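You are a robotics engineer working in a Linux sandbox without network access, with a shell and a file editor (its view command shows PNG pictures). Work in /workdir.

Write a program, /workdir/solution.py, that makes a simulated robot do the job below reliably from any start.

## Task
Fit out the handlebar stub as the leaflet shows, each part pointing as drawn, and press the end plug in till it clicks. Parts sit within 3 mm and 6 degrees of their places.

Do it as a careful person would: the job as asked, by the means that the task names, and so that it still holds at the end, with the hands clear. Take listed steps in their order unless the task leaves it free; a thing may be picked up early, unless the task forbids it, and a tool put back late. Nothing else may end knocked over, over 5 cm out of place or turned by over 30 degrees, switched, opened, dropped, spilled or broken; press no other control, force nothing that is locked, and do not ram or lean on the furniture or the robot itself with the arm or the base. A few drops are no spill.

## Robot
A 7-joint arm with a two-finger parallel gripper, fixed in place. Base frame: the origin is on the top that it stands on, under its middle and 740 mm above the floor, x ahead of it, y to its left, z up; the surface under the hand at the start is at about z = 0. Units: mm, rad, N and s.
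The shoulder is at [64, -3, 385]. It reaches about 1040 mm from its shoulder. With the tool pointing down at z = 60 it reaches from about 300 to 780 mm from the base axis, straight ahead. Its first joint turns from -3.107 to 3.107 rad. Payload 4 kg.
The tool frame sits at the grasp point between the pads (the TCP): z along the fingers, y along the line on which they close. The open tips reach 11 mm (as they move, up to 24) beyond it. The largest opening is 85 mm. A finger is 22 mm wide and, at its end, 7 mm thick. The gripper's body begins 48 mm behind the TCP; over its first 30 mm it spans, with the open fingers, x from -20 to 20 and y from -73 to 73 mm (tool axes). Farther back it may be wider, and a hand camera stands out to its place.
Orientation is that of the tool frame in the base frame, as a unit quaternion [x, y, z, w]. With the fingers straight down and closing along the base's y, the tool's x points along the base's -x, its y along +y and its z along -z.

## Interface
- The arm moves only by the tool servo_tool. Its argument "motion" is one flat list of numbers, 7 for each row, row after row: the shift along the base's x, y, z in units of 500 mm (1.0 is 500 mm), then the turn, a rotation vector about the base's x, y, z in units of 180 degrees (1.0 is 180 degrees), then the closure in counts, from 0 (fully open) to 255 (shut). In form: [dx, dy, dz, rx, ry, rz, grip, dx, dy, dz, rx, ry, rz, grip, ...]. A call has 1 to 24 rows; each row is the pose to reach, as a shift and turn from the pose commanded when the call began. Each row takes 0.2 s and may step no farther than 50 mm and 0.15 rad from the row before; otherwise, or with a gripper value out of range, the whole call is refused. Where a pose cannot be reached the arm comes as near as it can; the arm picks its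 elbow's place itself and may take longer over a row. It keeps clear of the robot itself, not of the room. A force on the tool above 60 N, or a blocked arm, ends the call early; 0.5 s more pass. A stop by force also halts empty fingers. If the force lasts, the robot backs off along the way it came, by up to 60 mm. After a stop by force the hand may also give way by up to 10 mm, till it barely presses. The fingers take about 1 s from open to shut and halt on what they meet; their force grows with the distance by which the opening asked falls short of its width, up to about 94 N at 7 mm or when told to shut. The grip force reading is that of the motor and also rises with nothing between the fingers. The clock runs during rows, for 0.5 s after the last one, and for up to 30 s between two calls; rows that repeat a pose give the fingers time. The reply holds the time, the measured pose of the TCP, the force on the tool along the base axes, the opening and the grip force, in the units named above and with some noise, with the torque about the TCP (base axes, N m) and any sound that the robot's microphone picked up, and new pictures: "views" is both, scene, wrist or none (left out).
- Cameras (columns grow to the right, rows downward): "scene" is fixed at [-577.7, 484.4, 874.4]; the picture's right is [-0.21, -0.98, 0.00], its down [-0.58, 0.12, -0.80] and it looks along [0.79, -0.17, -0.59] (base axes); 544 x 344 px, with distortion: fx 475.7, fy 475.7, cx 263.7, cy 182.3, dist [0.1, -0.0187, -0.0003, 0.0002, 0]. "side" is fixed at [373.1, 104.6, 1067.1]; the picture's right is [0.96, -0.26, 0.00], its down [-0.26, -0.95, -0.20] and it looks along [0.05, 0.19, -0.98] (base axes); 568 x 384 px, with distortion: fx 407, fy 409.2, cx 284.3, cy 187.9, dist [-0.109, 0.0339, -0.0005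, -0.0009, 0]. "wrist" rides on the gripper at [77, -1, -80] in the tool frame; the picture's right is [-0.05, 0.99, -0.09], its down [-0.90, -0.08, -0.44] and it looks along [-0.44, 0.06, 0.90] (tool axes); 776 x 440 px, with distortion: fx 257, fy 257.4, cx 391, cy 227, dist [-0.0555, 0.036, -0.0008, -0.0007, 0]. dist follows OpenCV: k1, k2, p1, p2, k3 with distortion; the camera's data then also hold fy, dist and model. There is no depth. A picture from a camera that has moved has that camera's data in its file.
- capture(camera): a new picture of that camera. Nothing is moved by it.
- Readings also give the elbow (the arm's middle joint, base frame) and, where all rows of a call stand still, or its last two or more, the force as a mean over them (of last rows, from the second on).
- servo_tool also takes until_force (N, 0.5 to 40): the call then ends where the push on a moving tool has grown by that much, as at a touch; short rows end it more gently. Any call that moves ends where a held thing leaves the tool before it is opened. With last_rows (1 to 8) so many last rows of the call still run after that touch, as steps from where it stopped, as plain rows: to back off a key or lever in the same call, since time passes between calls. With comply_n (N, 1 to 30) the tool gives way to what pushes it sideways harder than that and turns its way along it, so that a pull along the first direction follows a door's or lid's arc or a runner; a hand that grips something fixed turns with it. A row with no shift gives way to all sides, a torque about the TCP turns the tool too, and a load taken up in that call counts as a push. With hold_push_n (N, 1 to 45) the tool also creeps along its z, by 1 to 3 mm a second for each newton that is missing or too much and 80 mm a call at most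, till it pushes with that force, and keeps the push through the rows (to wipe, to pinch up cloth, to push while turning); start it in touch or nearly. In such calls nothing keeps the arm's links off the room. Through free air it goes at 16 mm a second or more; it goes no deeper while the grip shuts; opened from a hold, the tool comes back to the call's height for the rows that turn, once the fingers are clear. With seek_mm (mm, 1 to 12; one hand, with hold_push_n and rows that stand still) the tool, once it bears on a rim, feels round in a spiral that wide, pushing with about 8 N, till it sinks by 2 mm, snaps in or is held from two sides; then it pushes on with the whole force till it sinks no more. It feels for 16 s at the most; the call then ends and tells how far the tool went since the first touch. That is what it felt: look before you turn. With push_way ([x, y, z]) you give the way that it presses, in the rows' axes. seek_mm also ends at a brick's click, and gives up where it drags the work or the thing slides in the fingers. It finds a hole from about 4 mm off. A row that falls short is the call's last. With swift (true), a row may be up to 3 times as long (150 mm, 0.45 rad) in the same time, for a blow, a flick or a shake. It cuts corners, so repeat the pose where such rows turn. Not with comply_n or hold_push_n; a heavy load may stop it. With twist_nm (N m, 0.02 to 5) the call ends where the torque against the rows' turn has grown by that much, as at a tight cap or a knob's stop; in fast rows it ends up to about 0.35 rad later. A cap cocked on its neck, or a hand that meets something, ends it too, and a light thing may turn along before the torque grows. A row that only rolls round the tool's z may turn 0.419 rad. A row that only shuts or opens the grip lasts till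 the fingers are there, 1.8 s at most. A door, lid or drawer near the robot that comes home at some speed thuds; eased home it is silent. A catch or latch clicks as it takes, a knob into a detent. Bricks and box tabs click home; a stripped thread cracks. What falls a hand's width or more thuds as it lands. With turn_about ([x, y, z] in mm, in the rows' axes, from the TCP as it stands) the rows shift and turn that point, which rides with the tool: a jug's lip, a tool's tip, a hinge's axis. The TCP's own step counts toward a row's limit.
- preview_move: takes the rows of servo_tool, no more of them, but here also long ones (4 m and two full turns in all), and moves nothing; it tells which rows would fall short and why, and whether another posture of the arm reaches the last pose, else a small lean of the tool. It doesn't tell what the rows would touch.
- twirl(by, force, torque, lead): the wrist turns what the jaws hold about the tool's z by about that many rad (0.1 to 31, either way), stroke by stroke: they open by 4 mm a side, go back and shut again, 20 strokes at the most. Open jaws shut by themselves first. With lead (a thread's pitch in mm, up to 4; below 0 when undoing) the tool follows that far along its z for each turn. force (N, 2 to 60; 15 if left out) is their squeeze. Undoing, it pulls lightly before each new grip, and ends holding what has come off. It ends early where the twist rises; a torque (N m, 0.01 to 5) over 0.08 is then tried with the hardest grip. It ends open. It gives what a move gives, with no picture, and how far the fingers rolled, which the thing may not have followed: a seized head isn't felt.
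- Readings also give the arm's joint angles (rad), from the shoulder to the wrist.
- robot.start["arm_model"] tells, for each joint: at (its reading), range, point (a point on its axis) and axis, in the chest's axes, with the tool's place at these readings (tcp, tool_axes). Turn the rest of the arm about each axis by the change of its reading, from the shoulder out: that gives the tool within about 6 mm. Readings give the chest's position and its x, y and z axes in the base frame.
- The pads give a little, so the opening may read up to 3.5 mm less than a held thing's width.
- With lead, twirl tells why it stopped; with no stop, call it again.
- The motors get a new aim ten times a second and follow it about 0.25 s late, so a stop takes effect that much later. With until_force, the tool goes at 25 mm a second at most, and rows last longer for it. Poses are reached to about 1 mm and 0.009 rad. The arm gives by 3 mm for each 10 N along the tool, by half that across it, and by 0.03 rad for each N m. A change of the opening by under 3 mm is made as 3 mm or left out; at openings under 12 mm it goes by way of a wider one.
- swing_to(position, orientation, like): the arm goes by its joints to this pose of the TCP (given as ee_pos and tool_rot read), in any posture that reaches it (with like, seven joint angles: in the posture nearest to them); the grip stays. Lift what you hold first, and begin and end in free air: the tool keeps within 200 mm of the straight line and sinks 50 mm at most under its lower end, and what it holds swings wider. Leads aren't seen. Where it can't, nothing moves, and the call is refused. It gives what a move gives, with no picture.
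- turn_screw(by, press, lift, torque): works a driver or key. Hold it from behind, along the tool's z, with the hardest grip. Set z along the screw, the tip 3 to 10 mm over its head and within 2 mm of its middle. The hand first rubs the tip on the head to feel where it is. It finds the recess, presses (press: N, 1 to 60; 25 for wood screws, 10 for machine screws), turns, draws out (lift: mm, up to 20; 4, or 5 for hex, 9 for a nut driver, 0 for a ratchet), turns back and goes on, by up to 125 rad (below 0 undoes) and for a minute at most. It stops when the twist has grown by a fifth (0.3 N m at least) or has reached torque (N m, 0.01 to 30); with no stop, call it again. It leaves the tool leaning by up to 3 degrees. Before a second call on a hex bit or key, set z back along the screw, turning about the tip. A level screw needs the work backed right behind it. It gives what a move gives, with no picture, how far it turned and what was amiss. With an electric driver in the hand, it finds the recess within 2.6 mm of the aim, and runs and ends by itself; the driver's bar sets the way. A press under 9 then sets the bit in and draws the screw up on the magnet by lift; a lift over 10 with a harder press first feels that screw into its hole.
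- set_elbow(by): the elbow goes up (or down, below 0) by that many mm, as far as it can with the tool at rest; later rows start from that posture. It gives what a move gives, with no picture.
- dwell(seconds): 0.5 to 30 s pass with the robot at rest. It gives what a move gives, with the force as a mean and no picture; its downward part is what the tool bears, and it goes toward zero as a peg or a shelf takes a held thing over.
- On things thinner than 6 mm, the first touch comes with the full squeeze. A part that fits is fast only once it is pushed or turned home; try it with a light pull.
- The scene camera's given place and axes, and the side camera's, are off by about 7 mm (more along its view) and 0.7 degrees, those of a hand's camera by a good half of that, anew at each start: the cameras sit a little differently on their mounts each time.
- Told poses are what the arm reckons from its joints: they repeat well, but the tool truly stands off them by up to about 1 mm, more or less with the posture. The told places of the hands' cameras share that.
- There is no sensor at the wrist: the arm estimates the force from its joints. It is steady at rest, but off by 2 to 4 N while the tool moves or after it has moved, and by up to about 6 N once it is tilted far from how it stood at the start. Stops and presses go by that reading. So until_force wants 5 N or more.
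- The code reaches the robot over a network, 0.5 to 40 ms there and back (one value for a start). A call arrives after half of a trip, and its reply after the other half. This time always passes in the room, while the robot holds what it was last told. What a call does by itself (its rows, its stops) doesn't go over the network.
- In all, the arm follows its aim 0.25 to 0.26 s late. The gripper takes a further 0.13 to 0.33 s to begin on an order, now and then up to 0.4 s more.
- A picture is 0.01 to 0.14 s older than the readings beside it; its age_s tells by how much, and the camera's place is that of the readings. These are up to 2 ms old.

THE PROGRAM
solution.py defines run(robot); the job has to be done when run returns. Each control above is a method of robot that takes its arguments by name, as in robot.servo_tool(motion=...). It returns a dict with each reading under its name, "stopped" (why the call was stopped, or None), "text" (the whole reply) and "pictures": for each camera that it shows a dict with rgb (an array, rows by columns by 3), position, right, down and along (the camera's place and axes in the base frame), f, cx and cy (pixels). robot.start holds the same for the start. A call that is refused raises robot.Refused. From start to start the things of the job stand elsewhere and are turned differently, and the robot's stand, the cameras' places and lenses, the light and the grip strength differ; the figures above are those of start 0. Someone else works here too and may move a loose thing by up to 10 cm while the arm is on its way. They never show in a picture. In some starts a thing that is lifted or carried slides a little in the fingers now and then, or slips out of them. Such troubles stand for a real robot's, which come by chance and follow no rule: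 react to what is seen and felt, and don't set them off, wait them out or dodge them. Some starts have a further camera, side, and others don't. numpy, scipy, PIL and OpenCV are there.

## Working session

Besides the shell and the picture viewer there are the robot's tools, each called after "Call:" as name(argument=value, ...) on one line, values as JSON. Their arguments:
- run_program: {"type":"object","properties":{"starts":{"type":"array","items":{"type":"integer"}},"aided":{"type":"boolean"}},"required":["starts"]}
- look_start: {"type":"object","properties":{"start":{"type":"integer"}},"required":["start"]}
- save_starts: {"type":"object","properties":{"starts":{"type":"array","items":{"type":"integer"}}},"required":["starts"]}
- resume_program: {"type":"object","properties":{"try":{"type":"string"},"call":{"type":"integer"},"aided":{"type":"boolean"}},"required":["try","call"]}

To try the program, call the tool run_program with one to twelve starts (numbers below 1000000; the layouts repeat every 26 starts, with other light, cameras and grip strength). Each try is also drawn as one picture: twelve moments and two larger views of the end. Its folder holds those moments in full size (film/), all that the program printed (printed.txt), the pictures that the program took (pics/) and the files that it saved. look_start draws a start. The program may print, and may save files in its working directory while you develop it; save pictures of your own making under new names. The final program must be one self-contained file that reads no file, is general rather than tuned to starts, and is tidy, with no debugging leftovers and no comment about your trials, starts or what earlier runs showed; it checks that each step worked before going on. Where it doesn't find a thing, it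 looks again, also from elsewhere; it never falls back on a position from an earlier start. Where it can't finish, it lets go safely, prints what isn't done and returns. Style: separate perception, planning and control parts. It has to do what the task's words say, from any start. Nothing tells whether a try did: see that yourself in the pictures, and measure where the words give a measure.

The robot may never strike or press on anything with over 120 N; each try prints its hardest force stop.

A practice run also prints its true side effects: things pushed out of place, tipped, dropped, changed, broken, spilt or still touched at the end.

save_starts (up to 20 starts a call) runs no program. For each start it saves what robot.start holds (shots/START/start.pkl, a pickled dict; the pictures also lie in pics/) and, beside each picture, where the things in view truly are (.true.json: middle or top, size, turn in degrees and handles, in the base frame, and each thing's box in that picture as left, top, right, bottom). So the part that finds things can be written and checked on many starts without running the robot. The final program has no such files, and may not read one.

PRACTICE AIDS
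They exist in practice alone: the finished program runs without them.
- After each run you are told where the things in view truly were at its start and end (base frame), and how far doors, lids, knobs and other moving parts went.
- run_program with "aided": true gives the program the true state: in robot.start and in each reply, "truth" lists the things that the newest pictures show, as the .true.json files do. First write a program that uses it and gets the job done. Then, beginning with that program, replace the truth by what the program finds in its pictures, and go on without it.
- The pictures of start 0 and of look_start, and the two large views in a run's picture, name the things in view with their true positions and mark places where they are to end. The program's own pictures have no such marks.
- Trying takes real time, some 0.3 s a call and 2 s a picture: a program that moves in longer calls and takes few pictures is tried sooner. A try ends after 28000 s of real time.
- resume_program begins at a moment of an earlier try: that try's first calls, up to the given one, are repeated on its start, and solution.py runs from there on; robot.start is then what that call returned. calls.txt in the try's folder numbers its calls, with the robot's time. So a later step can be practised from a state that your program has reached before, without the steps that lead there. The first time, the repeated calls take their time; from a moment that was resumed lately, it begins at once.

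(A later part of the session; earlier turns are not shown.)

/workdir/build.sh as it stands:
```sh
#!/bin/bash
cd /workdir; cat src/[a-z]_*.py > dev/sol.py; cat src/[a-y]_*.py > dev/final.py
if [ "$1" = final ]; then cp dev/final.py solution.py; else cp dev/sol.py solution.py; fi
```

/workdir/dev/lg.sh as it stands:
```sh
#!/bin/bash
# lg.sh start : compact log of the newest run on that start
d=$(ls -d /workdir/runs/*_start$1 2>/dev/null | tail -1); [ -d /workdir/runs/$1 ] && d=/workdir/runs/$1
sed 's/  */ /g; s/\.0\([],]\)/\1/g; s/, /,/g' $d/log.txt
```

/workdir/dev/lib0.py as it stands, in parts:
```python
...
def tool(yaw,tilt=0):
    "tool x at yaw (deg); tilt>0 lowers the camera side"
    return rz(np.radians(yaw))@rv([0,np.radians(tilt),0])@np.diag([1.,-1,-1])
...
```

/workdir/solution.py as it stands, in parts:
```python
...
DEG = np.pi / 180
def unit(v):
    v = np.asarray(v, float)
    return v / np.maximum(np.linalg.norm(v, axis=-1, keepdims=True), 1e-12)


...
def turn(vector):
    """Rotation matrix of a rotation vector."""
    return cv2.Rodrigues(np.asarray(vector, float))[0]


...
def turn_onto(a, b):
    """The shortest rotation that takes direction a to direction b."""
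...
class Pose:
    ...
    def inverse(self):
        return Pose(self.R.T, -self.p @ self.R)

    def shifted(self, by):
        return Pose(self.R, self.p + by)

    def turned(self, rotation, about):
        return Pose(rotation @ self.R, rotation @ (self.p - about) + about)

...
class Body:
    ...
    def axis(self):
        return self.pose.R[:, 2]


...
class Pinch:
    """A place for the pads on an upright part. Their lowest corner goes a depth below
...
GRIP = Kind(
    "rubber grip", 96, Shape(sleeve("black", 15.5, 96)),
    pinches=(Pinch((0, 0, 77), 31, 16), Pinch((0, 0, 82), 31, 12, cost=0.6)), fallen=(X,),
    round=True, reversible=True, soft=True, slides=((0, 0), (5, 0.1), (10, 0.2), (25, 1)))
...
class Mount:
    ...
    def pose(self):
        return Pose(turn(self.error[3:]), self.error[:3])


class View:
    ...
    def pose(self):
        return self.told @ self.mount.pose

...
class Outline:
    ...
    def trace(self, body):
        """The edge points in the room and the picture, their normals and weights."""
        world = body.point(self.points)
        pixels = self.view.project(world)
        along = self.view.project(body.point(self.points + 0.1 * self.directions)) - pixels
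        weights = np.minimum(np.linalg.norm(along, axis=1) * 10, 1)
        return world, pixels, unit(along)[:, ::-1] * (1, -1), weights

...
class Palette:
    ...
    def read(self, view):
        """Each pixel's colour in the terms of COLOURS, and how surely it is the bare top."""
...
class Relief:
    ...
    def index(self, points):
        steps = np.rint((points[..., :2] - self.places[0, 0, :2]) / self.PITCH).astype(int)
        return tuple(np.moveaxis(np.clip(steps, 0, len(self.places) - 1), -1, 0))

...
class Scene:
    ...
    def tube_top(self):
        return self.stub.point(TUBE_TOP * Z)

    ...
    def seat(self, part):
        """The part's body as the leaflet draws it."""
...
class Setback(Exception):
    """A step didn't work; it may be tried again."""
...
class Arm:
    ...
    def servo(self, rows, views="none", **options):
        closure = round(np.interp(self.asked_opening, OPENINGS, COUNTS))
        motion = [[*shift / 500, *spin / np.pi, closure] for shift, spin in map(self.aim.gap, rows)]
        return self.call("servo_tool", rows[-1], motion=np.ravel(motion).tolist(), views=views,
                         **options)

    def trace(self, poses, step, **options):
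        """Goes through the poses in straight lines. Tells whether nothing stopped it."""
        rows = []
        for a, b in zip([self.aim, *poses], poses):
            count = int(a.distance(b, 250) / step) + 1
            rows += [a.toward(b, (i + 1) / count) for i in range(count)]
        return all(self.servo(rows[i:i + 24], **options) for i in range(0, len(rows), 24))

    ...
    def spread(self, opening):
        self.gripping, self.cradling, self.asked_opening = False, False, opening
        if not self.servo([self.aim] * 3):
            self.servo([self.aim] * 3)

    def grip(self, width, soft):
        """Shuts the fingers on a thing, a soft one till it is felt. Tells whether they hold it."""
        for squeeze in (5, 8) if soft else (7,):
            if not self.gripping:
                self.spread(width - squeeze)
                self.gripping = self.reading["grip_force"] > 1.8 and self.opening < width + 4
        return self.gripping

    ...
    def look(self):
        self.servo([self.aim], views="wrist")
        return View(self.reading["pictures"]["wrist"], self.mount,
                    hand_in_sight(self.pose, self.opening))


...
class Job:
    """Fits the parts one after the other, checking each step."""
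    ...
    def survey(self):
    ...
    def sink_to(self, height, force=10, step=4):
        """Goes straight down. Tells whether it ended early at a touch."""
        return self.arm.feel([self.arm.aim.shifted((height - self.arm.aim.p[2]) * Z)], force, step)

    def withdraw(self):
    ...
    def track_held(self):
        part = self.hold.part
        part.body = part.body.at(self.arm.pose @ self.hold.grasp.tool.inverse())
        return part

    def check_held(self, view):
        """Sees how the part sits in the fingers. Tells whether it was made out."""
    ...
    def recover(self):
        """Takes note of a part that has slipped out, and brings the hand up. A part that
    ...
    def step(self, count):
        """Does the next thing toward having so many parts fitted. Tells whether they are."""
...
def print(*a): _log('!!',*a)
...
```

```bash
cd /workdir && cat > dev/x_grip7.py <<'E'

EASE=(3.0,2.4,3.0,2.4,3.4)
object.__setattr__(GRIP,'pinches',(Pinch((0,0,72),31,18),))
object.__setattr__(GRIP,'slides',((40,0),))
def _only(self):
    self.survey(); sc=self.scene; arm=self.arm
    for p in sc.parts[:4]: sc.stack.append(p); p.body=sc.seat(p)
    n=[0]
    def bottom(): return self.track_held().body.pose.p-sc.tube_top
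    def thread(rim):
        W=self.hold.grasp.width; e=EASE[n[0]]; n[0]+=1
        self.sink_to(rim-2,9,0.8)
        arm.gripping=False; arm.asked_opening=W-e; T=[]
        while arm.height>rim-36 and arm.load<25 and len(T)<16 and arm.reading['grip_force']<8:
            arm.servo([arm.aim.shifted(-i*Z) for i in range(1,4)])
            t=[t for t in arm.reading['truth'] if 'grip' in t['name']][0]
            T.append(f"{rim-arm.height:.0f}:{W-arm.opening:.1f}/{arm.reading['grip_force']:.0f}/F{arm.load:.0f}/z{t['centre'][2]-48*sc.stub.scale-sc.tube_top[2]:.0f}/t{t['tilt']}")
        print('TRY',e,'lean',round(np.arccos(-arm.pose.R[2,2])/DEG),*T)
        self.sink_to(arm.height-6,9,0.8)
        print('END',round(W-arm.opening,1),arm.reading['grip_force'],'F',arm.load, self.check_held(arm.look()) and np.round(bottom(),1),round(np.arccos(self.track_held().body.axis[2])/DEG,1))
        self.hold.offers=0; arm.grip(self.hold.grasp.width,True); self.withdraw(); raise Setback('next')
    self.thread_on=thread
    def cradle(w): arm.spread(w-6.5); arm.gripping=True
    self.arm.cradle=cradle
    for _ in range(20):
        try:
            self.stack_checked=True
            if n[0]>=5 and not self.hold or len(sc.stack)!=4: break
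            self.recover(); self.stack_checked=True
            if len(sc.stack)==4: self.step(5)
        except Impasse: break
        except Setback as e:
            print(e)
    self.recover()
Job.run=_only
E
./build.sh; cat dev/x_grip7.py >> solution.py; python -c "import solution"; dev/lg.sh 031_start19 | grep -B7 "get hold" | head -42 | cut -c1-170
```

```text
 #95 223s servo 11r [0.1,-0.1,-40] 10 -> [865.9,172.5,28.1] F [0,1,-0] w 85.2 0.1 
 #96 224s servo 1r [0,0,0] -> [865.7,172.5,28.5] F [0,1,-0] w 85.2 0.1 PIC 
 follow lying rubber grip d [-0.1,0,0.2] rot [0.4,0.3,-0.1] sup 0.62>0.65 | err [-0.2,0.1,-0.7] yaw 0.0 tilt 91/90
 #97 226s servo 3r [0,0,0] -> [865.7,172.6,28.9] F [0,1,-0] w 59.1 0.7 
 #98 227s servo 3r [0,0,0] -> [865.6,172.6,28.9] F [1,1,-0] w 56.4 0.5 
 #99 228s servo 3r [0,0,0] -> [865.4,172.6,28.6] F [0,1,-0] w 82.4 0.0 
 forget rubber grip
!! the fingers didn't get hold of it
--
 #155 363s servo 11r [0.1,-0,-40] 10 -> [858.8,174.5,28.1] F [0,-0,-1] w 68.4 0.0 
 #156 363s servo 1r [0,0,0] -> [858.6,174.6,27.9] F [0,-0,-1] w 68.4 0.0 PIC 
 follow lying rubber grip d [-0.1,-0.2,-0.3] rot [0.2,0.1,0.1] sup 0.63>0.71 | err [-0.4,-0.1,-0.4] yaw 0.0 tilt 90/90
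 #157 366s servo 3r [0,0,0] -> [858.6,174.6,28.2] F [1,-0,0] w 46.4 0.4 
 #158 367s servo 3r [0,0,0] -> [858.6,174.7,28.5] F [2,-0,0] w 42.8 1.3 
 #159 369s servo 3r [0,0,0] -> [858.6,174.8,28.6] F [1,-0,-1] w 68.4 0.1 
 forget rubber grip
!! the fingers didn't get hold of it
--
 #185 435s servo 11r [-0,-0.1,-40.1] 10 -> [858.2,171.7,27.7] F [0,-1,0] w 82.4 0.1 
 #186 435s servo 1r [0,0,0] -> [858.3,171.9,28.5] F [0,-1,0] w 82.4 0.1 PIC 
 follow lying rubber grip d [-0.2,-0,-0.7] rot [0.5,0.3,-0] sup 0.60>0.63 | err [0.3,-0.1,-0.8] yaw 0.0 tilt 89/90
 #187 438s servo 3r [0,0,0] -> [858.3,171.9,28.6] F [1,-1,0] w 59.1 0.4 
 #188 439s servo 3r [0,0,0] -> [858.4,172,28.7] F [1,-1,2] w 55.6 1.2 
 #189 441s servo 3r [0,0,0] -> [858.5,172.4,27.9] F [0,-0,-0] w 82.4 0.1 
 forget rubber grip
!! the fingers didn't get hold of it
--
 #214 503s servo 11r [0.2,-0,-40.2] 10 -> [857.2,172.1,28.1] F [1,0,0] w 76.4 0.1 
 #215 504s servo 1r [0,0,0] -> [857.3,172.1,28.1] F [1,0,0] w 76.4 0.1 PIC 
 follow lying rubber grip d [-0.1,0,0.3] rot [0.6,0.4,-0.1] sup 0.64>0.66 | err [0.2,0.3,-1] yaw 0.0 tilt 91/90
 #216 506s servo 3r [0,0,0] -> [857.3,172.2,28.7] F [1,0,1] w 53.6 0.3 
 #217 507s servo 3r [0,0,0] -> [857.3,172,28.4] F [1,-1,2] w 50.8 1.4 
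 #218 509s servo 3r [0,0,0] -> [857.1,171.8,28] F [1,-0,0] w 76.8 0.1 
 forget rubber grip
!! the fingers didn't get hold of it
--
 #243 571s servo 11r [-0.1,-0.1,-40.1] 10 -> [856.8,171.2,28] F [1,-1,-0] w 74.4 0.1 
 #244 572s servo 1r [0,0,0] -> [856.9,171.3,28.5] F [1,-1,-0] w 74.4 0.0 PIC 
 follow lying rubber grip d [-0.1,-0.1,-0.9] rot [0.4,0.4,-0.1] sup 0.65>0.66 | err [0.1,0.1,-0.9] yaw 0.0 tilt 90/90
 #245 574s servo 3r [0,0,0] -> [857.1,171.6,28.7] F [2,-0,0] w 51.6 0.5 
 #246 576s servo 3r [0,0,0] -> [856.8,171.1,27.3] F [1,-0,-0] w 48.4 0.9 
 #247 577s servo 3r [0,0,0] -> [856.8,171.3,28.4] F [1,-0,-1] w 74.4 0.1 
```

Call:
run_program(starts=[10,9], aided=true)

```text
start 10: the program ran to its end; ended at 127 s after 64 calls; force stops 0; side effects: none; picture: runs/032_start10/film.png
truly, at the start (base frame, mm): gear shifter middle [393.0, 158.0, 3.0], turned 2.0 degrees; brake lever middle [206.0, 405.0, 48.0], turned 97.0 degrees; brass bell middle [670.0, 459.0, 15.0], turned -60.0 degrees; lock ring middle [376.0, 457.0, 1.0], turned -9.0 degrees; rubber grip middle [318.0, 259.0, 44.0], turned -92.0 degrees; lock ring middle [491.0, 414.0, 1.0], turned -39.0 degrees; blue bar end middle [704.0, 301.0, 7.0], turned -62.0 degrees; end plug middle [331.0, 184.0, 7.0], turned 73.0 degrees
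truly, at the end (base frame, mm): gear shifter middle [393.0, 158.0, 3.0], turned 2.0 degrees; brake lever middle [206.0, 405.0, 48.0], turned 97.0 degrees; brass bell middle [670.0, 459.0, 15.0], turned -60.0 degrees; lock ring middle [376.0, 457.0, 1.0], turned -9.0 degrees; rubber grip middle [538.0, 281.0, 11.0], turned 89.0 degrees; lock ring middle [491.0, 414.0, 1.0], turned -39.0 degrees; blue bar end middle [704.0, 301.0, 7.0], turned -62.0 degrees; end plug middle [331.0, 184.0, 7.0], turned 73.0 degrees; brass thumb nut middle [116.0, 271.0, 101.0], turned 4.0 degrees; clamping flange middle [116.0, 271.0, 89.0], turned 4.0 degrees; felt wheel middle [116.0, 271.0, 76.0], turned 4.0 degrees; worn wheel middle [116.0, 271.0, 59.0], turned 4.0 degrees; handlebar leaflet middle [496.0, 610.0, 127.0], turned 3.0 degrees; arbor shaft middle [116.0, 271.0, 56.0], turned 4.0 degrees

start 9: the program ran to its end; ended at 786 s after 364 calls; force stops 0; side effects: none; picture: runs/032_start9/film.png
truly, at the start (base frame, mm): gear shifter middle [670.0, 9.0, -2.0], turned -61.0 degrees; brake lever middle [633.0, 224.0, 40.0], turned 163.0 degrees; brass bell middle [593.0, 85.0, 10.0], turned 94.0 degrees; lock ring middle [805.0, 149.0, -4.0], turned 159.0 degrees; rubber grip middle [436.0, 208.0, 36.0], turned 177.0 degrees; lock ring middle [375.0, 252.0, -4.0], turned -128.0 degrees; blue bar end middle [497.0, 290.0, 3.0], turned 49.0 degrees; end plug middle [377.0, 116.0, 2.0], turned -33.0 degrees
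truly, at the end (base frame, mm): gear shifter middle [670.0, 9.0, -2.0], turned -61.0 degrees; brake lever middle [633.0, 224.0, 40.0], turned 163.0 degrees; brass bell middle [588.0, 82.0, 10.0], turned 92.0 degrees; lock ring middle [805.0, 149.0, -4.0], turned 159.0 degrees; rubber grip middle [523.0, -51.0, 36.0], turned 165.0 degrees; lock ring middle [375.0, 252.0, -4.0], turned -128.0 degrees; blue bar end middle [497.0, 290.0, 3.0], turned 49.0 degrees; end plug middle [377.0, 116.0, 2.0], turned -33.0 degrees
```

```bash
cd /workdir && for r in 10 9; do echo == $r; dev/lg.sh $r | grep '!!' | grep -v next | cut -c1-420; done
```

```text
== 10
!! TRY 3.0 lean 1 5:2.5/2/F1/z-1/t1 7:2.5/2/F2/z-1/t2 11:2.5/3/F1/z-1/t2 13:2.5/3/F0/z-1/t2 16:2.5/3/F2/z-1/t2 19:2.5/4/F2/z-1/t3 23:2.5/3/F3/z-1/t4 24:2.5/3/F4/z-1/t5 26:2.5/3/F6/z-2/t8 33:2.5/3/F1/z-1/t11 35:3.0/0/F-0/z-237/t92 38:3.0/0/F0/z-239/t90
!! END 3.0 0.1 F -0.1 False 0.1
== 9
!! TRY 3.0 lean 1 4:3.1/2/F3/z2/t2 7:2.7/2/F2/z2/t3 10:3.1/2/F2/z1/t4 14:2.7/3/F1/z1/t7 17:2.3/4/F0/z-0/t8 19:2.7/3/F2/z-0/t9 22:-0.0/18/F4/z-0/t10
!! END -0.6 22.5 F 0.8 False 0.2
!! it slid in the fingers
!! it slipped out of the fingers
!! TRY 2.4 lean 1 5:2.3/1/F-0/z1/t6 8:2.3/1/F1/z-0/t8 11:1.9/1/F0/z-0/t10 14:1.9/2/F-0/z-0/t11 17:1.1/6/F1/z-1/t13 18:0.4/9/F5/z-2/t15
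!! END 0.4 10.1 F 7.7 [-0.5 -0.3 -3.6] 16.9
!! TRY 3.0 lean 0 4:2.7/3/F1/z1/t1 8:2.3/3/F-0/z1/t1 11:2.7/1/F2/z1/t1 14:0.7/13/F0/z-2/t1
!! END 0.7 12.9 F 0.2 [ 0.1 -0.6 -7.9] 1.5
!! it slipped out of the fingers
!! it slipped out of the fingers
!! TRY 2.4 lean 0 5:2.7/2/F1/z1/t1 8:2.3/4/F1/z1/t1 11:2.3/3/F1/z1/t1 14:2.3/2/F2/z1/t1 16:1.1/10/F2/z-0/t0
!! END 0.7 12.8 F 0.7 False 0.3
!! TRY 3.4 lean 0 5:3.1/2/F0/z1/t1 7:3.5/1/F-0/z2/t1 11:3.1/4/F1/z1/t1 14:3.5/3/F2/z1/t1 17:3.1/3/F3/z1/t1 20:3.1/4/F5/z1/t1 21:3.1/5/F33/z1/t1
!! END 3.5 2.1 F 3.0 False 0.1
```

```bash
cd /workdir && cat > dev/x_grip8.py <<'E'

MODES=(('hook',5),('tap',5),('hook',7.5),('hook',5),('hard',25))
object.__setattr__(GRIP,'pinches',(Pinch((0,0,78),31,15),))
def _only(self):
    self.survey(); sc=self.scene; arm=self.arm
    for p in sc.parts[:4]: sc.stack.append(p); p.body=sc.seat(p)
    n=[0]
    def bottom(): return self.track_held().body.pose.p-sc.tube_top
    def thread(rim):
        W=self.hold.grasp.width; mode,sq=MODES[n[0]]; n[0]+=1; T=[]
        b=self.track_held().body
        p=arm.pose.turned(turn_onto(b.axis,Z),b.pose.p).shifted(-bottom()); ay=p.R[:,1]; ax=unit(np.cross(ay,Z))
        def at(y,z,t): return p.turned(turn(-ax*t*DEG),sc.tube_top).shifted(y*ay+z*Z)
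        def go(*a,step=2):
            arm.trace([at(*a)],step); arm.servo([at(*a)])
            t=[t for t in arm.reading['truth'] if 'grip' in t['name']][0]
            T.append(f"{a}:{W-arm.opening:.1f}/{arm.reading['grip_force']:.0f}/F{arm.load:.0f}/z{t['centre'][2]-48*sc.stub.scale-sc.tube_top[2]:.0f}/t{t['tilt']}".replace(' ',''))
        if mode=='tap':
            go(32,5,0,step=8); go(32,-8,0,step=5); go(22,-8,0); go(32,-8,0,step=5); go(32,5,0,step=5); go(0,5,0,step=8); go(0,-5,0)
        else:
            if mode=='hard': go(0,3,0); go(0,-4,0); go(0,4,0)
            go(5,5,10,step=12); go(5,-1,10); go(2,-1.5,10,step=1); go(-1,-2,10,step=1); go(0,-2,0,step=6); go(0,-8,0)
        print('TRY',mode,sq,*T)
        print('END',round(W-arm.opening,1),arm.reading['grip_force'],'F',arm.load, self.check_held(arm.look()) and np.round(bottom(),1),round(np.arccos(self.track_held().body.axis[2])/DEG,1))
        self.hold.offers=0; self.withdraw(); raise Setback('next')
    self.thread_on=thread
    def cradle(w): arm.spread(w-MODES[n[0]][1]); arm.gripping=True; print('GRIP',w-arm.opening,arm.reading['grip_force'])
    self.arm.cradle=cradle
    for _ in range(20):
        try:
            self.stack_checked=True
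            if n[0]>=5 and not self.hold or len(sc.stack)!=4: break
            self.recover(); self.stack_checked=True
            if len(sc.stack)==4: self.step(5)
        except Impasse: break
        except Setback as e:
            print(e)
    self.recover()
Job.run=_only
E
./build.sh; cat dev/x_grip8.py >> solution.py; python -c "
from solution import *
ay=Y; ax=np.cross(ay,Z); print(turn(-ax*10*DEG)@ay)"
```

```text
(no output)
```

Call:
run_program(starts=[10,9,18], aided=true)

```text
start 10: the program ran to its end; ended at 435 s after 238 calls; force stops 0; side effects: none; picture: runs/033_start10/film.png
truly, at the start (base frame, mm): gear shifter middle [393.0, 158.0, 3.0], turned 2.0 degrees; brake lever middle [206.0, 405.0, 48.0], turned 97.0 degrees; brass bell middle [670.0, 459.0, 15.0], turned -60.0 degrees; lock ring middle [376.0, 457.0, 1.0], turned -9.0 degrees; rubber grip middle [318.0, 259.0, 44.0], turned -92.0 degrees; lock ring middle [491.0, 414.0, 1.0], turned -39.0 degrees; blue bar end middle [704.0, 301.0, 7.0], turned -62.0 degrees; end plug middle [331.0, 184.0, 7.0], turned 73.0 degrees
truly, at the end (base frame, mm): gear shifter middle [393.0, 158.0, 3.0], turned 2.0 degrees; brake lever middle [206.0, 405.0, 48.0], turned 97.0 degrees; brass bell middle [670.0, 459.0, 15.0], turned -60.0 degrees; lock ring middle [376.0, 457.0, 1.0], turned -9.0 degrees; rubber grip middle [567.0, 81.0, 44.0], turned 45.0 degrees; lock ring middle [491.0, 414.0, 1.0], turned -39.0 degrees; blue bar end middle [704.0, 301.0, 7.0], turned -62.0 degrees; end plug middle [331.0, 184.0, 7.0], turned 73.0 degrees

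start 9: the program ran to its end; ended at 441 s after 244 calls; force stops 0; side effects: none; picture: runs/033_start9/film.png
truly, at the start (base frame, mm): gear shifter middle [670.0, 9.0, -2.0], turned -61.0 degrees; brake lever middle [633.0, 224.0, 40.0], turned 163.0 degrees; brass bell middle [593.0, 85.0, 10.0], turned 94.0 degrees; lock ring middle [805.0, 149.0, -4.0], turned 159.0 degrees; rubber grip middle [436.0, 208.0, 36.0], turned 177.0 degrees; lock ring middle [375.0, 252.0, -4.0], turned -128.0 degrees; blue bar end middle [497.0, 290.0, 3.0], turned 49.0 degrees; end plug middle [377.0, 116.0, 2.0], turned -33.0 degrees
truly, at the end (base frame, mm): gear shifter middle [670.0, 9.0, -2.0], turned -61.0 degrees; brake lever middle [633.0, 224.0, 40.0], turned 163.0 degrees; brass bell middle [593.0, 85.0, 10.0], turned 94.0 degrees; lock ring middle [805.0, 149.0, -4.0], turned 159.0 degrees; rubber grip middle [531.0, -56.0, 36.0], turned 14.0 degrees; lock ring middle [375.0, 252.0, -4.0], turned -128.0 degrees; blue bar end middle [497.0, 290.0, 3.0], turned 49.0 degrees; end plug middle [377.0, 116.0, 2.0], turned -33.0 degrees

start 18: the program ran to its end; ended at 556 s after 219 calls; force stops 0; side effects: stub grip on the floor; picture: runs/033_start18/film.png
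truly, at the start (base frame, mm): gear shifter middle [429.0, 142.0, -3.0], turned 25.0 degrees; brake lever middle [662.0, 149.0, 42.0], turned 164.0 degrees; brass bell middle [537.0, 269.0, 10.0], turned 21.0 degrees; lock ring middle [704.0, 386.0, -4.0], turned 11.0 degrees; rubber grip middle [342.0, 249.0, 37.0], turned 107.0 degrees; lock ring middle [338.0, 328.0, -4.0], turned -78.0 degrees; blue bar end middle [800.0, 218.0, 2.0], turned -53.0 degrees; end plug middle [296.0, 67.0, 2.0], turned 56.0 degrees; brass thumb nut middle [169.0, 229.0, 103.0], turned 2.0 degrees; clamping flange middle [169.0, 229.0, 89.0], turned 2.0 degrees; felt wheel middle [169.0, 229.0, 76.0], turned 2.0 degrees
truly, at the end (base frame, mm): gear shifter middle [429.0, 142.0, -3.0], turned 25.0 degrees; brake lever middle [662.0, 149.0, 42.0], turned 164.0 degrees; brass bell middle [537.0, 269.0, 10.0], turned 21.0 degrees; lock ring middle [704.0, 386.0, -4.0], turned 11.0 degrees; rubber grip middle [61.0, -588.0, -734.0], turned -24.0 degrees; lock ring middle [338.0, 328.0, -4.0], turned -78.0 degrees; blue bar end middle [800.0, 218.0, 2.0], turned -53.0 degrees; end plug middle [296.0, 67.0, 2.0], turned 56.0 degrees
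```

```bash
cd /workdir && for r in 10 9 18; do echo == $r; dev/lg.sh $r | grep '!!' | grep -v next | cut -c1-420; done
```

```text
== 10
!! GRIP 4.550892635931351 2.6
!! TRY hook 5 (5,5,10):4.6/3/F1/z5/t10 (5,-1,10):4.6/3/F1/z-1/t10 (2,-1.5,10):4.6/3/F0/z-2/t10 (-1,-2,10):5.1/2/F1/z-2/t9 (0,-2,0):4.6/2/F0/z0/t1 (0,-8,0):4.6/3/F3/z0/t1
!! END 4.6 2.7 F 2.7 [-0.8 -0.8 -1.7] 1.3
!! GRIP 4.250892635931351 2.5
!! TRY tap 5 (32,5,0):4.3/3/F-2/z5/t0 (32,-8,0):4.3/2/F-3/z-8/t0 (22,-8,0):4.3/3/F-1/z-8/t2 (32,-8,0):4.3/3/F-2/z-9/t1 (32,5,0):4.3/3/F-2/z4/t1 (0,5,0):4.3/3/F-2/z5/t1 (0,-5,0):4.3/3/F1/z0/t1
!! END 4.3 3.3 F 0.8 [-1.1 -0.4 -2.8] 2.1
!! GRIP 6.250892635931351 5.1
!! TRY hook 7.5 (5,5,10):6.3/5/F-1/z5/t10 (5,-1,10):6.3/5/F-1/z-1/t10 (2,-1.5,10):6.3/5/F-2/z-2/t10 (-1,-2,10):6.3/6/F-0/z-1/t8 (0,-2,0):6.3/5/F-2/z0/t0 (0,-8,0):6.3/5/F2/z0/t0
!! END 6.3 5.4 F 2.3 [-0.8 0. -2.4] 1.7
!! GRIP 4.550892635931351 2.6
!! TRY hook 5 (5,5,10):4.6/3/F-2/z5/t10 (5,-1,10):4.6/3/F-1/z-1/t10 (2,-1.5,10):4.6/3/F-2/z-1/t10 (-1,-2,10):4.6/3/F-1/z-2/t9 (0,-2,0):4.6/3/F-0/z0/t1 (0,-8,0):5.1/2/F-0/z0/t1
!! END 5.1 2.1 F -0.3 [-1.8 0.3 -2.6] 0.9
!! GRIP 15.550892635931351 57.4
!! TRY hard 25 (0,3,0):15.6/58/F0/z4/t0 (0,-4,0):15.6/58/F13/z0/t0 (0,4,0):15.6/58/F-1/z2/t0 (5,5,10):15.6/58/F-1/z2/t10 (5,-1,10):15.6/57/F1/z-1/t10 (2,-1.5,10):15.1/61/F2/z-1/t9 (-1,-2,10):15.6/58/F10/z0/t11 (0,-2,0):15.6/58/F11/z0/t0 (0,-8,0):15.6/58/F35/z0/t0
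!! END 15.6 57.7 F 35.2 [ 0.2 0.7 -0.6] 0.1
== 9
!! GRIP 4.195829238053538 3.1
!! TRY hook 5 (5,5,10):4.2/3/F1/z4/t10 (5,-1,10):4.2/3/F3/z0/t11 (2,-1.5,10):4.2/3/F1/z0/t9 (-1,-2,10):4.2/3/F2/z1/t8 (0,-2,0):4.6/3/F-0/z2/t1 (0,-8,0):4.6/2/F3/z2/t1
!! END 4.6 2.4 F 2.8 [-0.2 -0.1 1. ] 0.8
!! GRIP 4.59582923805354 2.6
!! TRY tap 5 (32,5,0):4.6/3/F-0/z5/t0 (32,-8,0):4.6/2/F-0/z-8/t0 (22,-8,0):4.6/2/F0/z-8/t1 (32,-8,0):4.6/3/F-0/z-8/t1 (32,5,0):4.6/3/F-0/z5/t1 (0,5,0):4.6/2/F0/z5/t1 (0,-5,0):4.6/3/F3/z2/t1
!! END 4.6 3.0 F 2.9 [ 0.2 -0.3 1.1] 0.7
!! GRIP 6.295829238053539 3.9
!! TRY hook 7.5 (5,5,10):6.3/4/F0/z5/t10 (5,-1,10):6.3/4/F4/z0/t10 (2,-1.5,10):6.3/4/F3/z0/t9 (-1,-2,10):6.3/4/F3/z1/t9 (0,-2,0):6.3/4/F-1/z2/t1 (0,-8,0):6.3/5/F4/z2/t1
!! END 6.3 4.6 F 4.1 [ 0.4 -0.2 1.7] 0.4
!! GRIP 4.195829238053538 1.8
!! TRY hook 5 (5,5,10):4.2/2/F-0/z4/t10 (5,-1,10):4.2/2/F3/z1/t10 (2,-1.5,10):4.2/2/F0/z0/t9 (-1,-2,10):4.2/4/F1/z0/t9 (0,-2,0):4.2/2/F0/z2/t1 (0,-8,0):4.2/2/F3/z2/t1
!! END 4.2 1.9 F 3.0 [-0. -0.4 0.8] 0.9
!! GRIP 14.295829238053539 58.7
!! TRY hard 25 (0,3,0):14.3/58/F-0/z4/t1 (0,-4,0):14.3/58/F19/z2/t1 (0,4,0):14.3/59/F9/z2/t1 (5,5,10):14.3/59/F-0/z5/t10 (5,-1,10):14.3/58/F14/z2/t10 (2,-1.5,10):14.3/59/F28/z2/t10 (-1,-2,10):13.9/60/F40/z2/t9 (0,-2,0):13.9/61/F45/z2/t2 (0,-8,0):13.9/60/F47/z2/t1
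!! END 13.9 60.4 F 47.1 [-0.9 -0.3 -2. ] 2.2
== 18
!! GRIP 4.745322654174533 0.8
!! TRY hook 5 (5,5,10):4.7/1/F-0/z6/t10 (5,-1,10):4.7/1/F0/z-0/t10 (2,-1.5,10):4.7/2/F1/z-0/t9 (-1,-2,10):4.7/2/F1/z-0/t9 (0,-2,0):4.7/2/F1/z2/t0 (0,-8,0):3.5/6/F5/z1/t1
!! END 3.5 6.1 F 5.4 [-1.3 -0.3 -1.8] 1.0
!! GRIP 3.9453226541745323 1.9
!! it slipped out of the fingers
```

```bash
cd /workdir && cat > dev/x_grip9.py <<'E'

MODES=(3.0,2.5,3.4,3.0,2.5,2.0)
object.__setattr__(GRIP,'pinches',(Pinch((0,0,79),31,15),))
def _only(self):
    self.survey(); sc=self.scene; arm=self.arm
    for p in sc.parts[:4]: sc.stack.append(p); p.body=sc.seat(p)
    n=[0]
    def bottom(): return self.track_held().body.pose.p-sc.tube_top
    def thread(rim):
        W=self.hold.grasp.width; sq=MODES[n[0]]; n[0]+=1; T=[]; arm.cradling=False
        b=self.track_held().body
        p=arm.aim.shifted((rim-arm.aim.p[2])*Z); c=p@self.hold.grasp.tool.inverse()
        def at(z,t): return p.turned(turn(Z*t*DEG),c.p).shifted(z*Z)
        def note(a):
            t=[t for t in arm.reading['truth'] if 'grip' in t['name']][0]
            T.append(f"{a}:{W-arm.opening:.1f}/{arm.reading['grip_force']:.0f}/F{arm.load:.0f}/z{t['centre'][2]-48*sc.stub.scale-sc.tube_top[2]:.0f}/t{t['tilt']}".replace(' ',''))
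        note('air'); arm.trace([at(-2,0)],1); note('rest'); z=-2
        for k in range(3):
            if arm.reading['grip_force']>6: break
            rows=[]
            for s in (.5,1,.5,0,-.5,-1,-.5,0): z-=0.4; rows.append(at(z,s*15))
            arm.servo(rows); note('tw')
        for k in range(3):
            if arm.reading['grip_force']>6: break
            arm.servo([at(z+12,0)]*2+[at(z-4,0)]*3); z-=4; note('peck')
        arm.trace([at(z-6,0)],1); note('sink')
        print('TRY',sq,*T)
        self.check_held(arm.look())
        self.hold.offers=0; arm.grip(W,True); self.withdraw(); raise Setback('next')
    self.thread_on=thread
    def cradle(w): arm.spread(w-MODES[n[0]]); arm.cradling=True
    self.arm.cradle=cradle
    for _ in range(24):
        try:
            self.stack_checked=True
            if n[0]>=6 and not self.hold or len(sc.stack)!=4: break
            self.recover(); self.stack_checked=True
            if len(sc.stack)==4: self.step(5)
        except Impasse: break
        except Setback as e:
            print(e)
    self.recover()
Job.run=_only
E
./build.sh; cat dev/x_grip9.py >> solution.py; python -c "
from solution import *"
```

```text
(no output)
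```

Call:
run_program(starts=[10,9,8], aided=true)

```text
start 10: the program ran to its end; ended at 778 s after 349 calls; force stops 0; side effects: none; picture: runs/034_start10/film.png
truly, at the start (base frame, mm): gear shifter middle [393.0, 158.0, 3.0], turned 2.0 degrees; brake lever middle [206.0, 405.0, 48.0], turned 97.0 degrees; brass bell middle [670.0, 459.0, 15.0], turned -60.0 degrees; lock ring middle [376.0, 457.0, 1.0], turned -9.0 degrees; rubber grip middle [318.0, 259.0, 44.0], turned -92.0 degrees; lock ring middle [491.0, 414.0, 1.0], turned -39.0 degrees; blue bar end middle [704.0, 301.0, 7.0], turned -62.0 degrees; end plug middle [331.0, 184.0, 7.0], turned 73.0 degrees
truly, at the end (base frame, mm):

start 9: the program ran to its end; ended at 310 s after 149 calls; force stops 0; side effects: none; picture: runs/034_start9/film.png
truly, at the start (base frame, mm): gear shifter middle [670.0, 9.0, -2.0], turned -61.0 degrees; brake lever middle [633.0, 224.0, 40.0], turned 163.0 degrees; brass bell middle [593.0, 85.0, 10.0], turned 94.0 degrees; lock ring middle [805.0, 149.0, -4.0], turned 159.0 degrees; rubber grip middle [436.0, 208.0, 36.0], turned 177.0 degrees; lock ring middle [375.0, 252.0, -4.0], turned -128.0 degrees; blue bar end middle [497.0, 290.0, 3.0], turned 49.0 degrees; end plug middle [377.0, 116.0, 2.0], turned -33.0 degrees
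truly, at the end (base frame, mm): gear shifter middle [670.0, 9.0, -2.0], turned -61.0 degrees; brake lever middle [633.0, 224.0, 40.0], turned 163.0 degrees; brass bell middle [593.0, 85.0, 10.0], turned 94.0 degrees; lock ring middle [805.0, 149.0, -4.0], turned 159.0 degrees; rubber grip middle [527.0, -56.0, 36.0], turned 15.0 degrees; lock ring middle [375.0, 252.0, -4.0], turned -128.0 degrees; blue bar end middle [497.0, 290.0, 3.0], turned 49.0 degrees; end plug middle [377.0, 116.0, 2.0], turned -33.0 degrees; brass thumb nut middle [202.0, 177.0, 100.0], turned -1.0 degrees; clamping flange middle [202.0, 177.0, 87.0], turned -1.0 degrees; felt wheel middle [202.0, 177.0, 74.0], turned -1.0 degrees; worn wheel middle [202.0, 177.0, 56.0], turned -1.0 degrees; handlebar leaflet middle [642.0, 495.0, 124.0], turned -3.0 degrees

start 8: the program ran to its end; ended at 234 s after 101 calls; force stops 0; side effects: none; picture: runs/034_start8/film.png
truly, at the start (base frame, mm): gear shifter middle [571.0, 126.0, 6.0], turned -112.0 degrees; brake lever middle [515.0, 429.0, 53.0], turned 165.0 degrees; brass bell middle [673.0, 349.0, 19.0], turned -68.0 degrees; lock ring middle [409.0, 79.0, 4.0], turned 85.0 degrees; rubber grip middle [394.0, 207.0, 48.0], turned -64.0 degrees; lock ring middle [598.0, 257.0, 4.0], turned 67.0 degrees; blue bar end middle [344.0, 353.0, 11.0], turned -85.0 degrees; end plug middle [697.0, 160.0, 11.0], turned 95.0 degrees; brass thumb nut middle [178.0, 266.0, 102.0], turned -1.0 degrees; clamping flange middle [178.0, 266.0, 90.0], turned -1.0 degrees; felt wheel middle [178.0, 266.0, 78.0], turned -1.0 degrees; worn wheel middle [178.0, 266.0, 61.0], turned -1.0 degrees; handlebar leaflet middle [641.0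, 576.0, 132.0], turned -3.0 degrees
truly, at the end (base frame, mm): gear shifter middle [571.0, 126.0, 6.0], turned -112.0 degrees; brake lever middle [515.0, 429.0, 53.0], turned 165.0 degrees; brass bell middle [673.0, 349.0, 19.0], turned -68.0 degrees; lock ring middle [409.0, 79.0, 4.0], turned 85.0 degrees; rubber grip middle [564.0, 43.0, 48.0], turned 43.0 degrees; lock ring middle [598.0, 257.0, 4.0], turned 67.0 degrees; blue bar end middle [344.0, 353.0, 11.0], turned -85.0 degrees; end plug middle [697.0, 160.0, 11.0], turned 95.0 degrees; brass thumb nut middle [178.0, 266.0, 102.0], turned -1.0 degrees; clamping flange middle [178.0, 266.0, 90.0], turned -1.0 degrees; felt wheel middle [178.0, 266.0, 78.0], turned -1.0 degrees; worn wheel middle [178.0, 266.0, 61.0], turned -1.0 degrees; handlebar leaflet middle [641.0, 576.0, 132.0], turned -3.0 degrees
```

```bash
cd /workdir && for r in 10 9 8; do echo == $r; dev/lg.sh $r | grep '!!' | grep -v next | cut -c1-420; done
```

```text
== 10
!! TRY 3.0 air:2.2/1/F-1/z4/t0 rest:1.8/3/F-1/z-1/t0 tw:2.5/2/F1/z-1/t0 tw:2.5/3/F-0/z-1/t0 tw:2.5/2/F1/z-1/t0 peck:2.5/2/F1/z-1/t1 peck:2.5/3/F1/z-1/t1 peck:2.5/2/F0/z-1/t1 sink:2.5/2/F4/z0/t0
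!! TRY 2.5 air:2.5/1/F0/z3/t0 rest:2.5/2/F2/z-1/t1 tw:2.5/2/F-1/z-1/t1 tw:2.5/2/F1/z-1/t1 tw:3.0/1/F-0/z-1/t0 peck:2.5/2/F2/z-1/t0 peck:2.2/3/F-1/z-1/t0 peck:2.2/3/F0/z-1/t1 sink:2.5/4/F3/z0/t0
!! TRY 3.4 air:3.5/2/F0/z4/t0 rest:3.0/3/F1/z-1/t1 tw:3.0/2/F-1/z0/t0 tw:3.0/4/F0/z-1/t0 tw:3.5/2/F-1/z0/t1 peck:3.0/5/F-0/z-1/t0 peck:3.0/2/F-0/z-1/t1 peck:3.0/4/F1/z-1/t0 sink:1.5/13/F3/z-1/t1
!! TRY 3.0 air:2.5/1/F-1/z3/t180 rest:2.2/3/F-1/z-1/t180 tw:2.5/1/F2/z-1/t180 tw:2.5/1/F-1/z-1/t180 tw:2.5/2/F-0/z-1/t179 peck:2.2/4/F2/z-1/t179 peck:1.8/6/F3/z-1/t179 sink:2.5/3/F3/z-1/t180
!! TRY 2.5 air:2.2/1/F-2/z4/t180 rest:2.2/3/F0/z-1/t180 tw:2.2/2/F-1/z-1/t180 tw:2.5/2/F-1/z-1/t180 tw:2.5/2/F0/z-1/t180 peck:2.2/3/F-0/z-1/t180 peck:2.2/1/F-0/z-1/t180 peck:1.8/3/F1/z-1/t179 sink:2.2/2/F2/z-1/t179
!! TRY 2.0 air:1.8/2/F1/z6/t179 rest:1.5/1/F1/z0/t179 tw:1.5/2/F1/z-1/t177 tw:1.0/4/F0/z-2/t176 tw:-0.2/10/F-0/z-5/t176 sink:-0.2/10/F4/z-8/t175
== 9
!! TRY 3.0 air:2.7/1/F1/z3/t0 rest:2.3/2/F-0/z1/t1 tw:0.4/13/F1/z-1/t1 sink:0.4/13/F0/z-7/t0
!! TRY 2.5 air:4.6/2/F-1/z4/t0 rest:4.6/3/F3/z2/t0 tw:0.4/10/F-1/z-0/t0 sink:0.4/11/F0/z-6/t0
!! TRY 3.4 air:3.5/3/F0/z3/t1 rest:3.1/4/F1/z1/t1 tw:0.4/17/F1/z-1/t1 sink:0.4/18/F0/z-6/t2
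!! it isn't in the fingers as it was taken
== 8
!! TRY 3.0 air:2.3/1/F-0/z5/t0 rest:2.3/2/F1/z-1/t0 tw:2.3/2/F-0/z-0/t0 tw:2.3/2/F1/z-0/t0 tw:2.3/1/F1/z-0/t1 peck:2.3/2/F0/z-1/t0 peck:2.1/3/F2/z-1/t0 peck:2.3/2/F1/z-0/t0 sink:2.3/2/F0/z-0/t1
!! it isn't in the fingers as it was taken
```

```bash
cd /workdir && python - <<'E'
s=open('dev/x_grip9.py').read()
s=s.replace("MODES=(3.0,2.5,3.4,3.0,2.5,2.0)","MODES=(2.8,3.3,2.4,4.5,2.8,3.3)")
s=s.replace("Pinch((0,0,79),31,15),))","Pinch((0,0,70),31,19),))\nobject.__setattr__(GRIP,'slides',((40,0),))")
a=s.index("        for k in range(3):"); b=s.index("        arm.trace([at(z-6")
s=s[:a]+'''        for k in range(9):
            if arm.reading['grip_force']>7 and W-arm.opening<1.3 or arm.load>22: break
            rows=[]
            for s in (.5,1,.5,0,-.5,-1,-.5,0): z-=0.45; rows.append(at(z,s*15))
            arm.servo(rows); note(f'{-z:.0f}')
'''+s[b:]
s=s.replace("arm.trace([at(z-6,0)],1)","arm.trace([at(z-4,0)],1,until_force=8)")
open('dev/x_grip9.py','w').write(s)
E
./build.sh; cat dev/x_grip9.py >> solution.py; python -c "
from solution import *"; dev/lg.sh 034_start8 | grep -B9 "isn't in the" | cut -c1-200;  dev/lg.sh 034_start8 | tail -5 | cut -c1-200
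```

```text
 #91 213s servo 1r [0,0,0] -> [570.3,42.6,85.9] F [-0,-3,1] w 49.1 0.1 PIC 
 follow top rubber grip d [0.1,-0,0.2] rot [-0,0,-0] sup 0.77>0.80 | err [0.2,0.4,-1.3] yaw 0.0 tilt 0/0
 #92 215s servo 3r [0,0,0] -> [570.4,42.6,86] F [-0,-3,1] w 29.5 1.9 
 #93 220s servo 20r [0.3,0.2,280.5] -> [569.8,42.5,367.3] F [-0,-2,1] w 28.8 0.0 
 #94 223s swing -> [532.6,164.4,367.1] F [-2,-3,-0] w 28.8 0.1 
 #95 226s swing -> [467.3,271.1,366.5] F [-1,-3,0] w 28.8 0.0 
 #96 228s servo 4r [0,0,-35] -> [467.1,270.8,331.3] F [0,-1,2] w 28.8 0.0 
 #97 229s servo 1r [0,0,0] -> [467.3,271,331.8] F [0,-1,2] w 28.8 0.0 PIC 
 follow hand rubber grip LOST d [0,0,0] rot [0,0,0] sup 0.04>0.04 | err [-97,228,244.5] yaw 0.0 tilt 0/0
!! it isn't in the fingers as it was taken
 #98 230s servo 3r [0,0,0] -> [467.3,271,331.8] F [-0,-1,1] w 25.6 0.0 
 #99 231s servo 3r [0,0,0] -> [467.3,271,331.7] F [-0,-1,1] w 22.4 0.1 
 #100 233s servo 3r [0,0,0] -> [467.3,271,331.7] F [0,-1,1] w 40.7 0.1 
 #101 234s servo 3r [-0.4,-0.1,35] -> [467,270.9,366.8] F [-1,-3,0] w 40.5 0.0 
MB 496 cpu 44
```

Call:
run_program(starts=[10,8,19], aided=true)

```text
start 10: the program ran to its end; ended at 134 s after 61 calls; force stops 0; side effects: none; picture: runs/035_start10/film.png
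truly, at the start (base frame, mm): gear shifter middle [393.0, 158.0, 3.0], turned 2.0 degrees; brake lever middle [206.0, 405.0, 48.0], turned 97.0 degrees; brass bell middle [670.0, 459.0, 15.0], turned -60.0 degrees; lock ring middle [376.0, 457.0, 1.0], turned -9.0 degrees; rubber grip middle [318.0, 259.0, 44.0], turned -92.0 degrees; lock ring middle [491.0, 414.0, 1.0], turned -39.0 degrees; blue bar end middle [704.0, 301.0, 7.0], turned -62.0 degrees; end plug middle [331.0, 184.0, 7.0], turned 73.0 degrees
truly, at the end (base frame, mm): gear shifter middle [393.0, 158.0, 3.0], turned 2.0 degrees; brake lever middle [206.0, 405.0, 48.0], turned 97.0 degrees; brass bell middle [670.0, 459.0, 15.0], turned -60.0 degrees; lock ring middle [376.0, 457.0, 1.0], turned -9.0 degrees; rubber grip middle [611.0, 342.0, 11.0], turned -117.0 degrees; lock ring middle [491.0, 414.0, 1.0], turned -39.0 degrees; blue bar end middle [709.0, 299.0, 7.0], turned -71.0 degrees; end plug middle [331.0, 184.0, 7.0], turned 73.0 degrees; brass thumb nut middle [116.0, 271.0, 101.0], turned 4.0 degrees; clamping flange middle [116.0, 271.0, 89.0], turned 4.0 degrees; felt wheel middle [116.0, 271.0, 76.0], turned 4.0 degrees; worn wheel middle [116.0, 271.0, 59.0], turned 4.0 degrees; handlebar leaflet middle [496.0, 610.0, 127.0], turned 3.0 degrees; arbor shaft middle [116.0, 271.0, 56.0], turned 4.0 degrees

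start 8: the program ran to its end; ended at 516 s after 230 calls; force stops 2, the hardest at 60 N; side effects: none; picture: runs/035_start8/film.png
truly, at the start (base frame, mm): gear shifter middle [571.0, 126.0, 6.0], turned -112.0 degrees; brake lever middle [515.0, 429.0, 53.0], turned 165.0 degrees; brass bell middle [673.0, 349.0, 19.0], turned -68.0 degrees; lock ring middle [409.0, 79.0, 4.0], turned 85.0 degrees; rubber grip middle [394.0, 207.0, 48.0], turned -64.0 degrees; lock ring middle [598.0, 257.0, 4.0], turned 67.0 degrees; blue bar end middle [344.0, 353.0, 11.0], turned -85.0 degrees; end plug middle [697.0, 160.0, 11.0], turned 95.0 degrees; brass thumb nut middle [178.0, 266.0, 102.0], turned -1.0 degrees; clamping flange middle [178.0, 266.0, 90.0], turned -1.0 degrees; felt wheel middle [178.0, 266.0, 78.0], turned -1.0 degrees; worn wheel middle [178.0, 266.0, 61.0], turned -1.0 degrees; handlebar leaflet middle [641.0, 576.0, 132.0], turned -3.0 degrees
truly, at the end (base frame, mm): gear shifter middle [571.0, 126.0, 6.0], turned -112.0 degrees; brake lever middle [515.0, 429.0, 53.0], turned 165.0 degrees; brass bell middle [673.0, 349.0, 19.0], turned -68.0 degrees; lock ring middle [409.0, 79.0, 4.0], turned 85.0 degrees; rubber grip middle [547.0, 392.0, 15.0], turned 95.0 degrees; lock ring middle [599.0, 256.0, 4.0], turned 64.0 degrees; blue bar end middle [344.0, 353.0, 11.0], turned -85.0 degrees; end plug middle [697.0, 160.0, 11.0], turned 95.0 degrees; brass thumb nut middle [178.0, 266.0, 102.0], turned -1.0 degrees; clamping flange middle [178.0, 266.0, 90.0], turned -1.0 degrees; felt wheel middle [178.0, 266.0, 78.0], turned -1.0 degrees; worn wheel middle [178.0, 266.0, 61.0], turned -1.0 degrees; handlebar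 leaflet middle [641.0, 576.0, 132.0], turned -3.0 degrees

start 19: the program ran to its end; ended at 115 s after 49 calls; force stops 0; side effects: none; picture: runs/035_start19/film.png
truly, at the start (base frame, mm): gear shifter middle [438.0, 400.0, 2.0], turned 114.0 degrees; brake lever middle [481.0, 175.0, 50.0], turned 28.0 degrees; brass bell middle [684.0, 324.0, 16.0], turned 137.0 degrees; lock ring middle [555.0, 349.0, 0.0], turned 23.0 degrees; rubber grip middle [593.0, 193.0, 45.0], turned 165.0 degrees; lock ring middle [521.0, 108.0, 0.0], turned -130.0 degrees; blue bar end middle [327.0, 268.0, 7.0], turned -134.0 degrees; end plug middle [660.0, 201.0, 7.0], turned -128.0 degrees; brass thumb nut middle [196.0, 236.0, 106.0], turned 3.0 degrees; clamping flange middle [196.0, 236.0, 93.0], turned 3.0 degrees; felt wheel middle [196.0, 236.0, 79.0], turned 3.0 degrees; worn wheel middle [196.0, 236.0, 61.0], turned 3.0 degrees; handlebar leaflet middle [564.0, 570.0, 121.0], turned 2.0 degrees; arbor shaft middle [196.0, 236.0, 58.0], turned 3.0 degrees
truly, at the end (base frame, mm): gear shifter middle [438.0, 400.0, 2.0], turned 114.0 degrees; brake lever middle [481.0, 175.0, 50.0], turned 28.0 degrees; brass bell middle [685.0, 324.0, 16.0], turned 138.0 degrees; lock ring middle [521.0, 363.0, 0.0], turned 29.0 degrees; rubber grip middle [555.0, 298.0, 11.0], turned 172.0 degrees; lock ring middle [521.0, 108.0, 0.0], turned -130.0 degrees; blue bar end middle [327.0, 268.0, 7.0], turned -134.0 degrees; end plug middle [660.0, 201.0, 7.0], turned -128.0 degrees; brass thumb nut middle [196.0, 236.0, 106.0], turned 3.0 degrees; clamping flange middle [196.0, 236.0, 93.0], turned 3.0 degrees; felt wheel middle [196.0, 236.0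, 79.0], turned 3.0 degrees; worn wheel middle [196.0, 236.0, 61.0], turned 3.0 degrees; handlebar leaflet middle [564.0, 570.0, 121.0], turned 2.0 degrees
```

```bash
cd /workdir && for r in 10 8 19; do echo == $r; dev/lg.sh $r | grep '!!' | grep -v next | cut -c1-420; done
```

```text
== 10
!! TRY 2.8 air:2.2/1/F-0/z4/t1 rest:2.2/3/F2/z-1/t2 6:3.0/0/F-1/z-221/t70 9:3.0/0/F0/z-239/t90 13:3.0/0/F0/z-239/t90 16:3.0/0/F-0/z-239/t90 20:3.0/0/F-0/z-239/t90 24:3.0/0/F1/z-239/t90 27:3.0/0/F1/z-239/t90 31:3.0/0/F0/z-239/t90 34:3.0/0/F-1/z-239/t90 sink:3.0/0/F-1/z-239/t90
== 8
!! TRY 2.8 air:2.3/2/F1/z7/t2 rest:2.3/2/F1/z-0/t2 6:2.3/2/F0/z-0/t3 9:2.3/2/F0/z-1/t4 13:2.1/3/F2/z-1/t3 16:1.2/4/F3/z-2/t2 20:1.2/5/F2/z-6/t2 24:1.2/6/F4/z-9/t2 27:1.2/5/F3/z-13/t2 31:0.4/7/F-0/z-17/t1 sink:0.4/7/F6/z-18/t2
!! TRY 3.3 air:3.6/3/F1/z4/t0 rest:3.6/2/F3/z1/t0 6:3.6/2/F1/z-0/t0 9:3.6/3/F1/z-0/t1 13:3.2/4/F0/z-0/t1 16:3.6/3/F6/z-0/t1 20:2.1/3/F4/z1/t1 24:1.6/3/F8/z1/t1 27:1.6/4/F7/z1/t0 31:-1.6/12/F16/z-0/t1 sink:2.3/4/F1/z1/t1
!! TRY 2.4 air:2.3/2/F-0/z5/t0 rest:2.1/2/F2/z-1/t0 6:2.1/2/F0/z-1/t0 9:2.3/2/F0/z-0/t0 13:2.1/2/F-0/z-1/t1 16:0.8/6/F2/z-3/t2 20:0.4/8/F3/z-6/t1 sink:0.4/7/F7/z-8/t1
!! TRY 4.5 air:3.2/3/F-1/z7/t1 rest:3.2/2/F-0/z1/t1 6:3.2/3/F2/z-0/t4 9:3.2/3/F1/z-0/t3 13:3.2/4/F3/z-0/t3 16:3.2/4/F3/z-0/t2 20:3.2/4/F3/z-0/t2 24:3.6/3/F1/z-0/t2 27:4.0/3/F2/z-0/t2 31:3.6/3/F4/z-1/t3 34:5.1/0/F1/z-242/t90 sink:5.1/0/F0/z-242/t90
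== 19
!! it isn't in the fingers as it was taken
```

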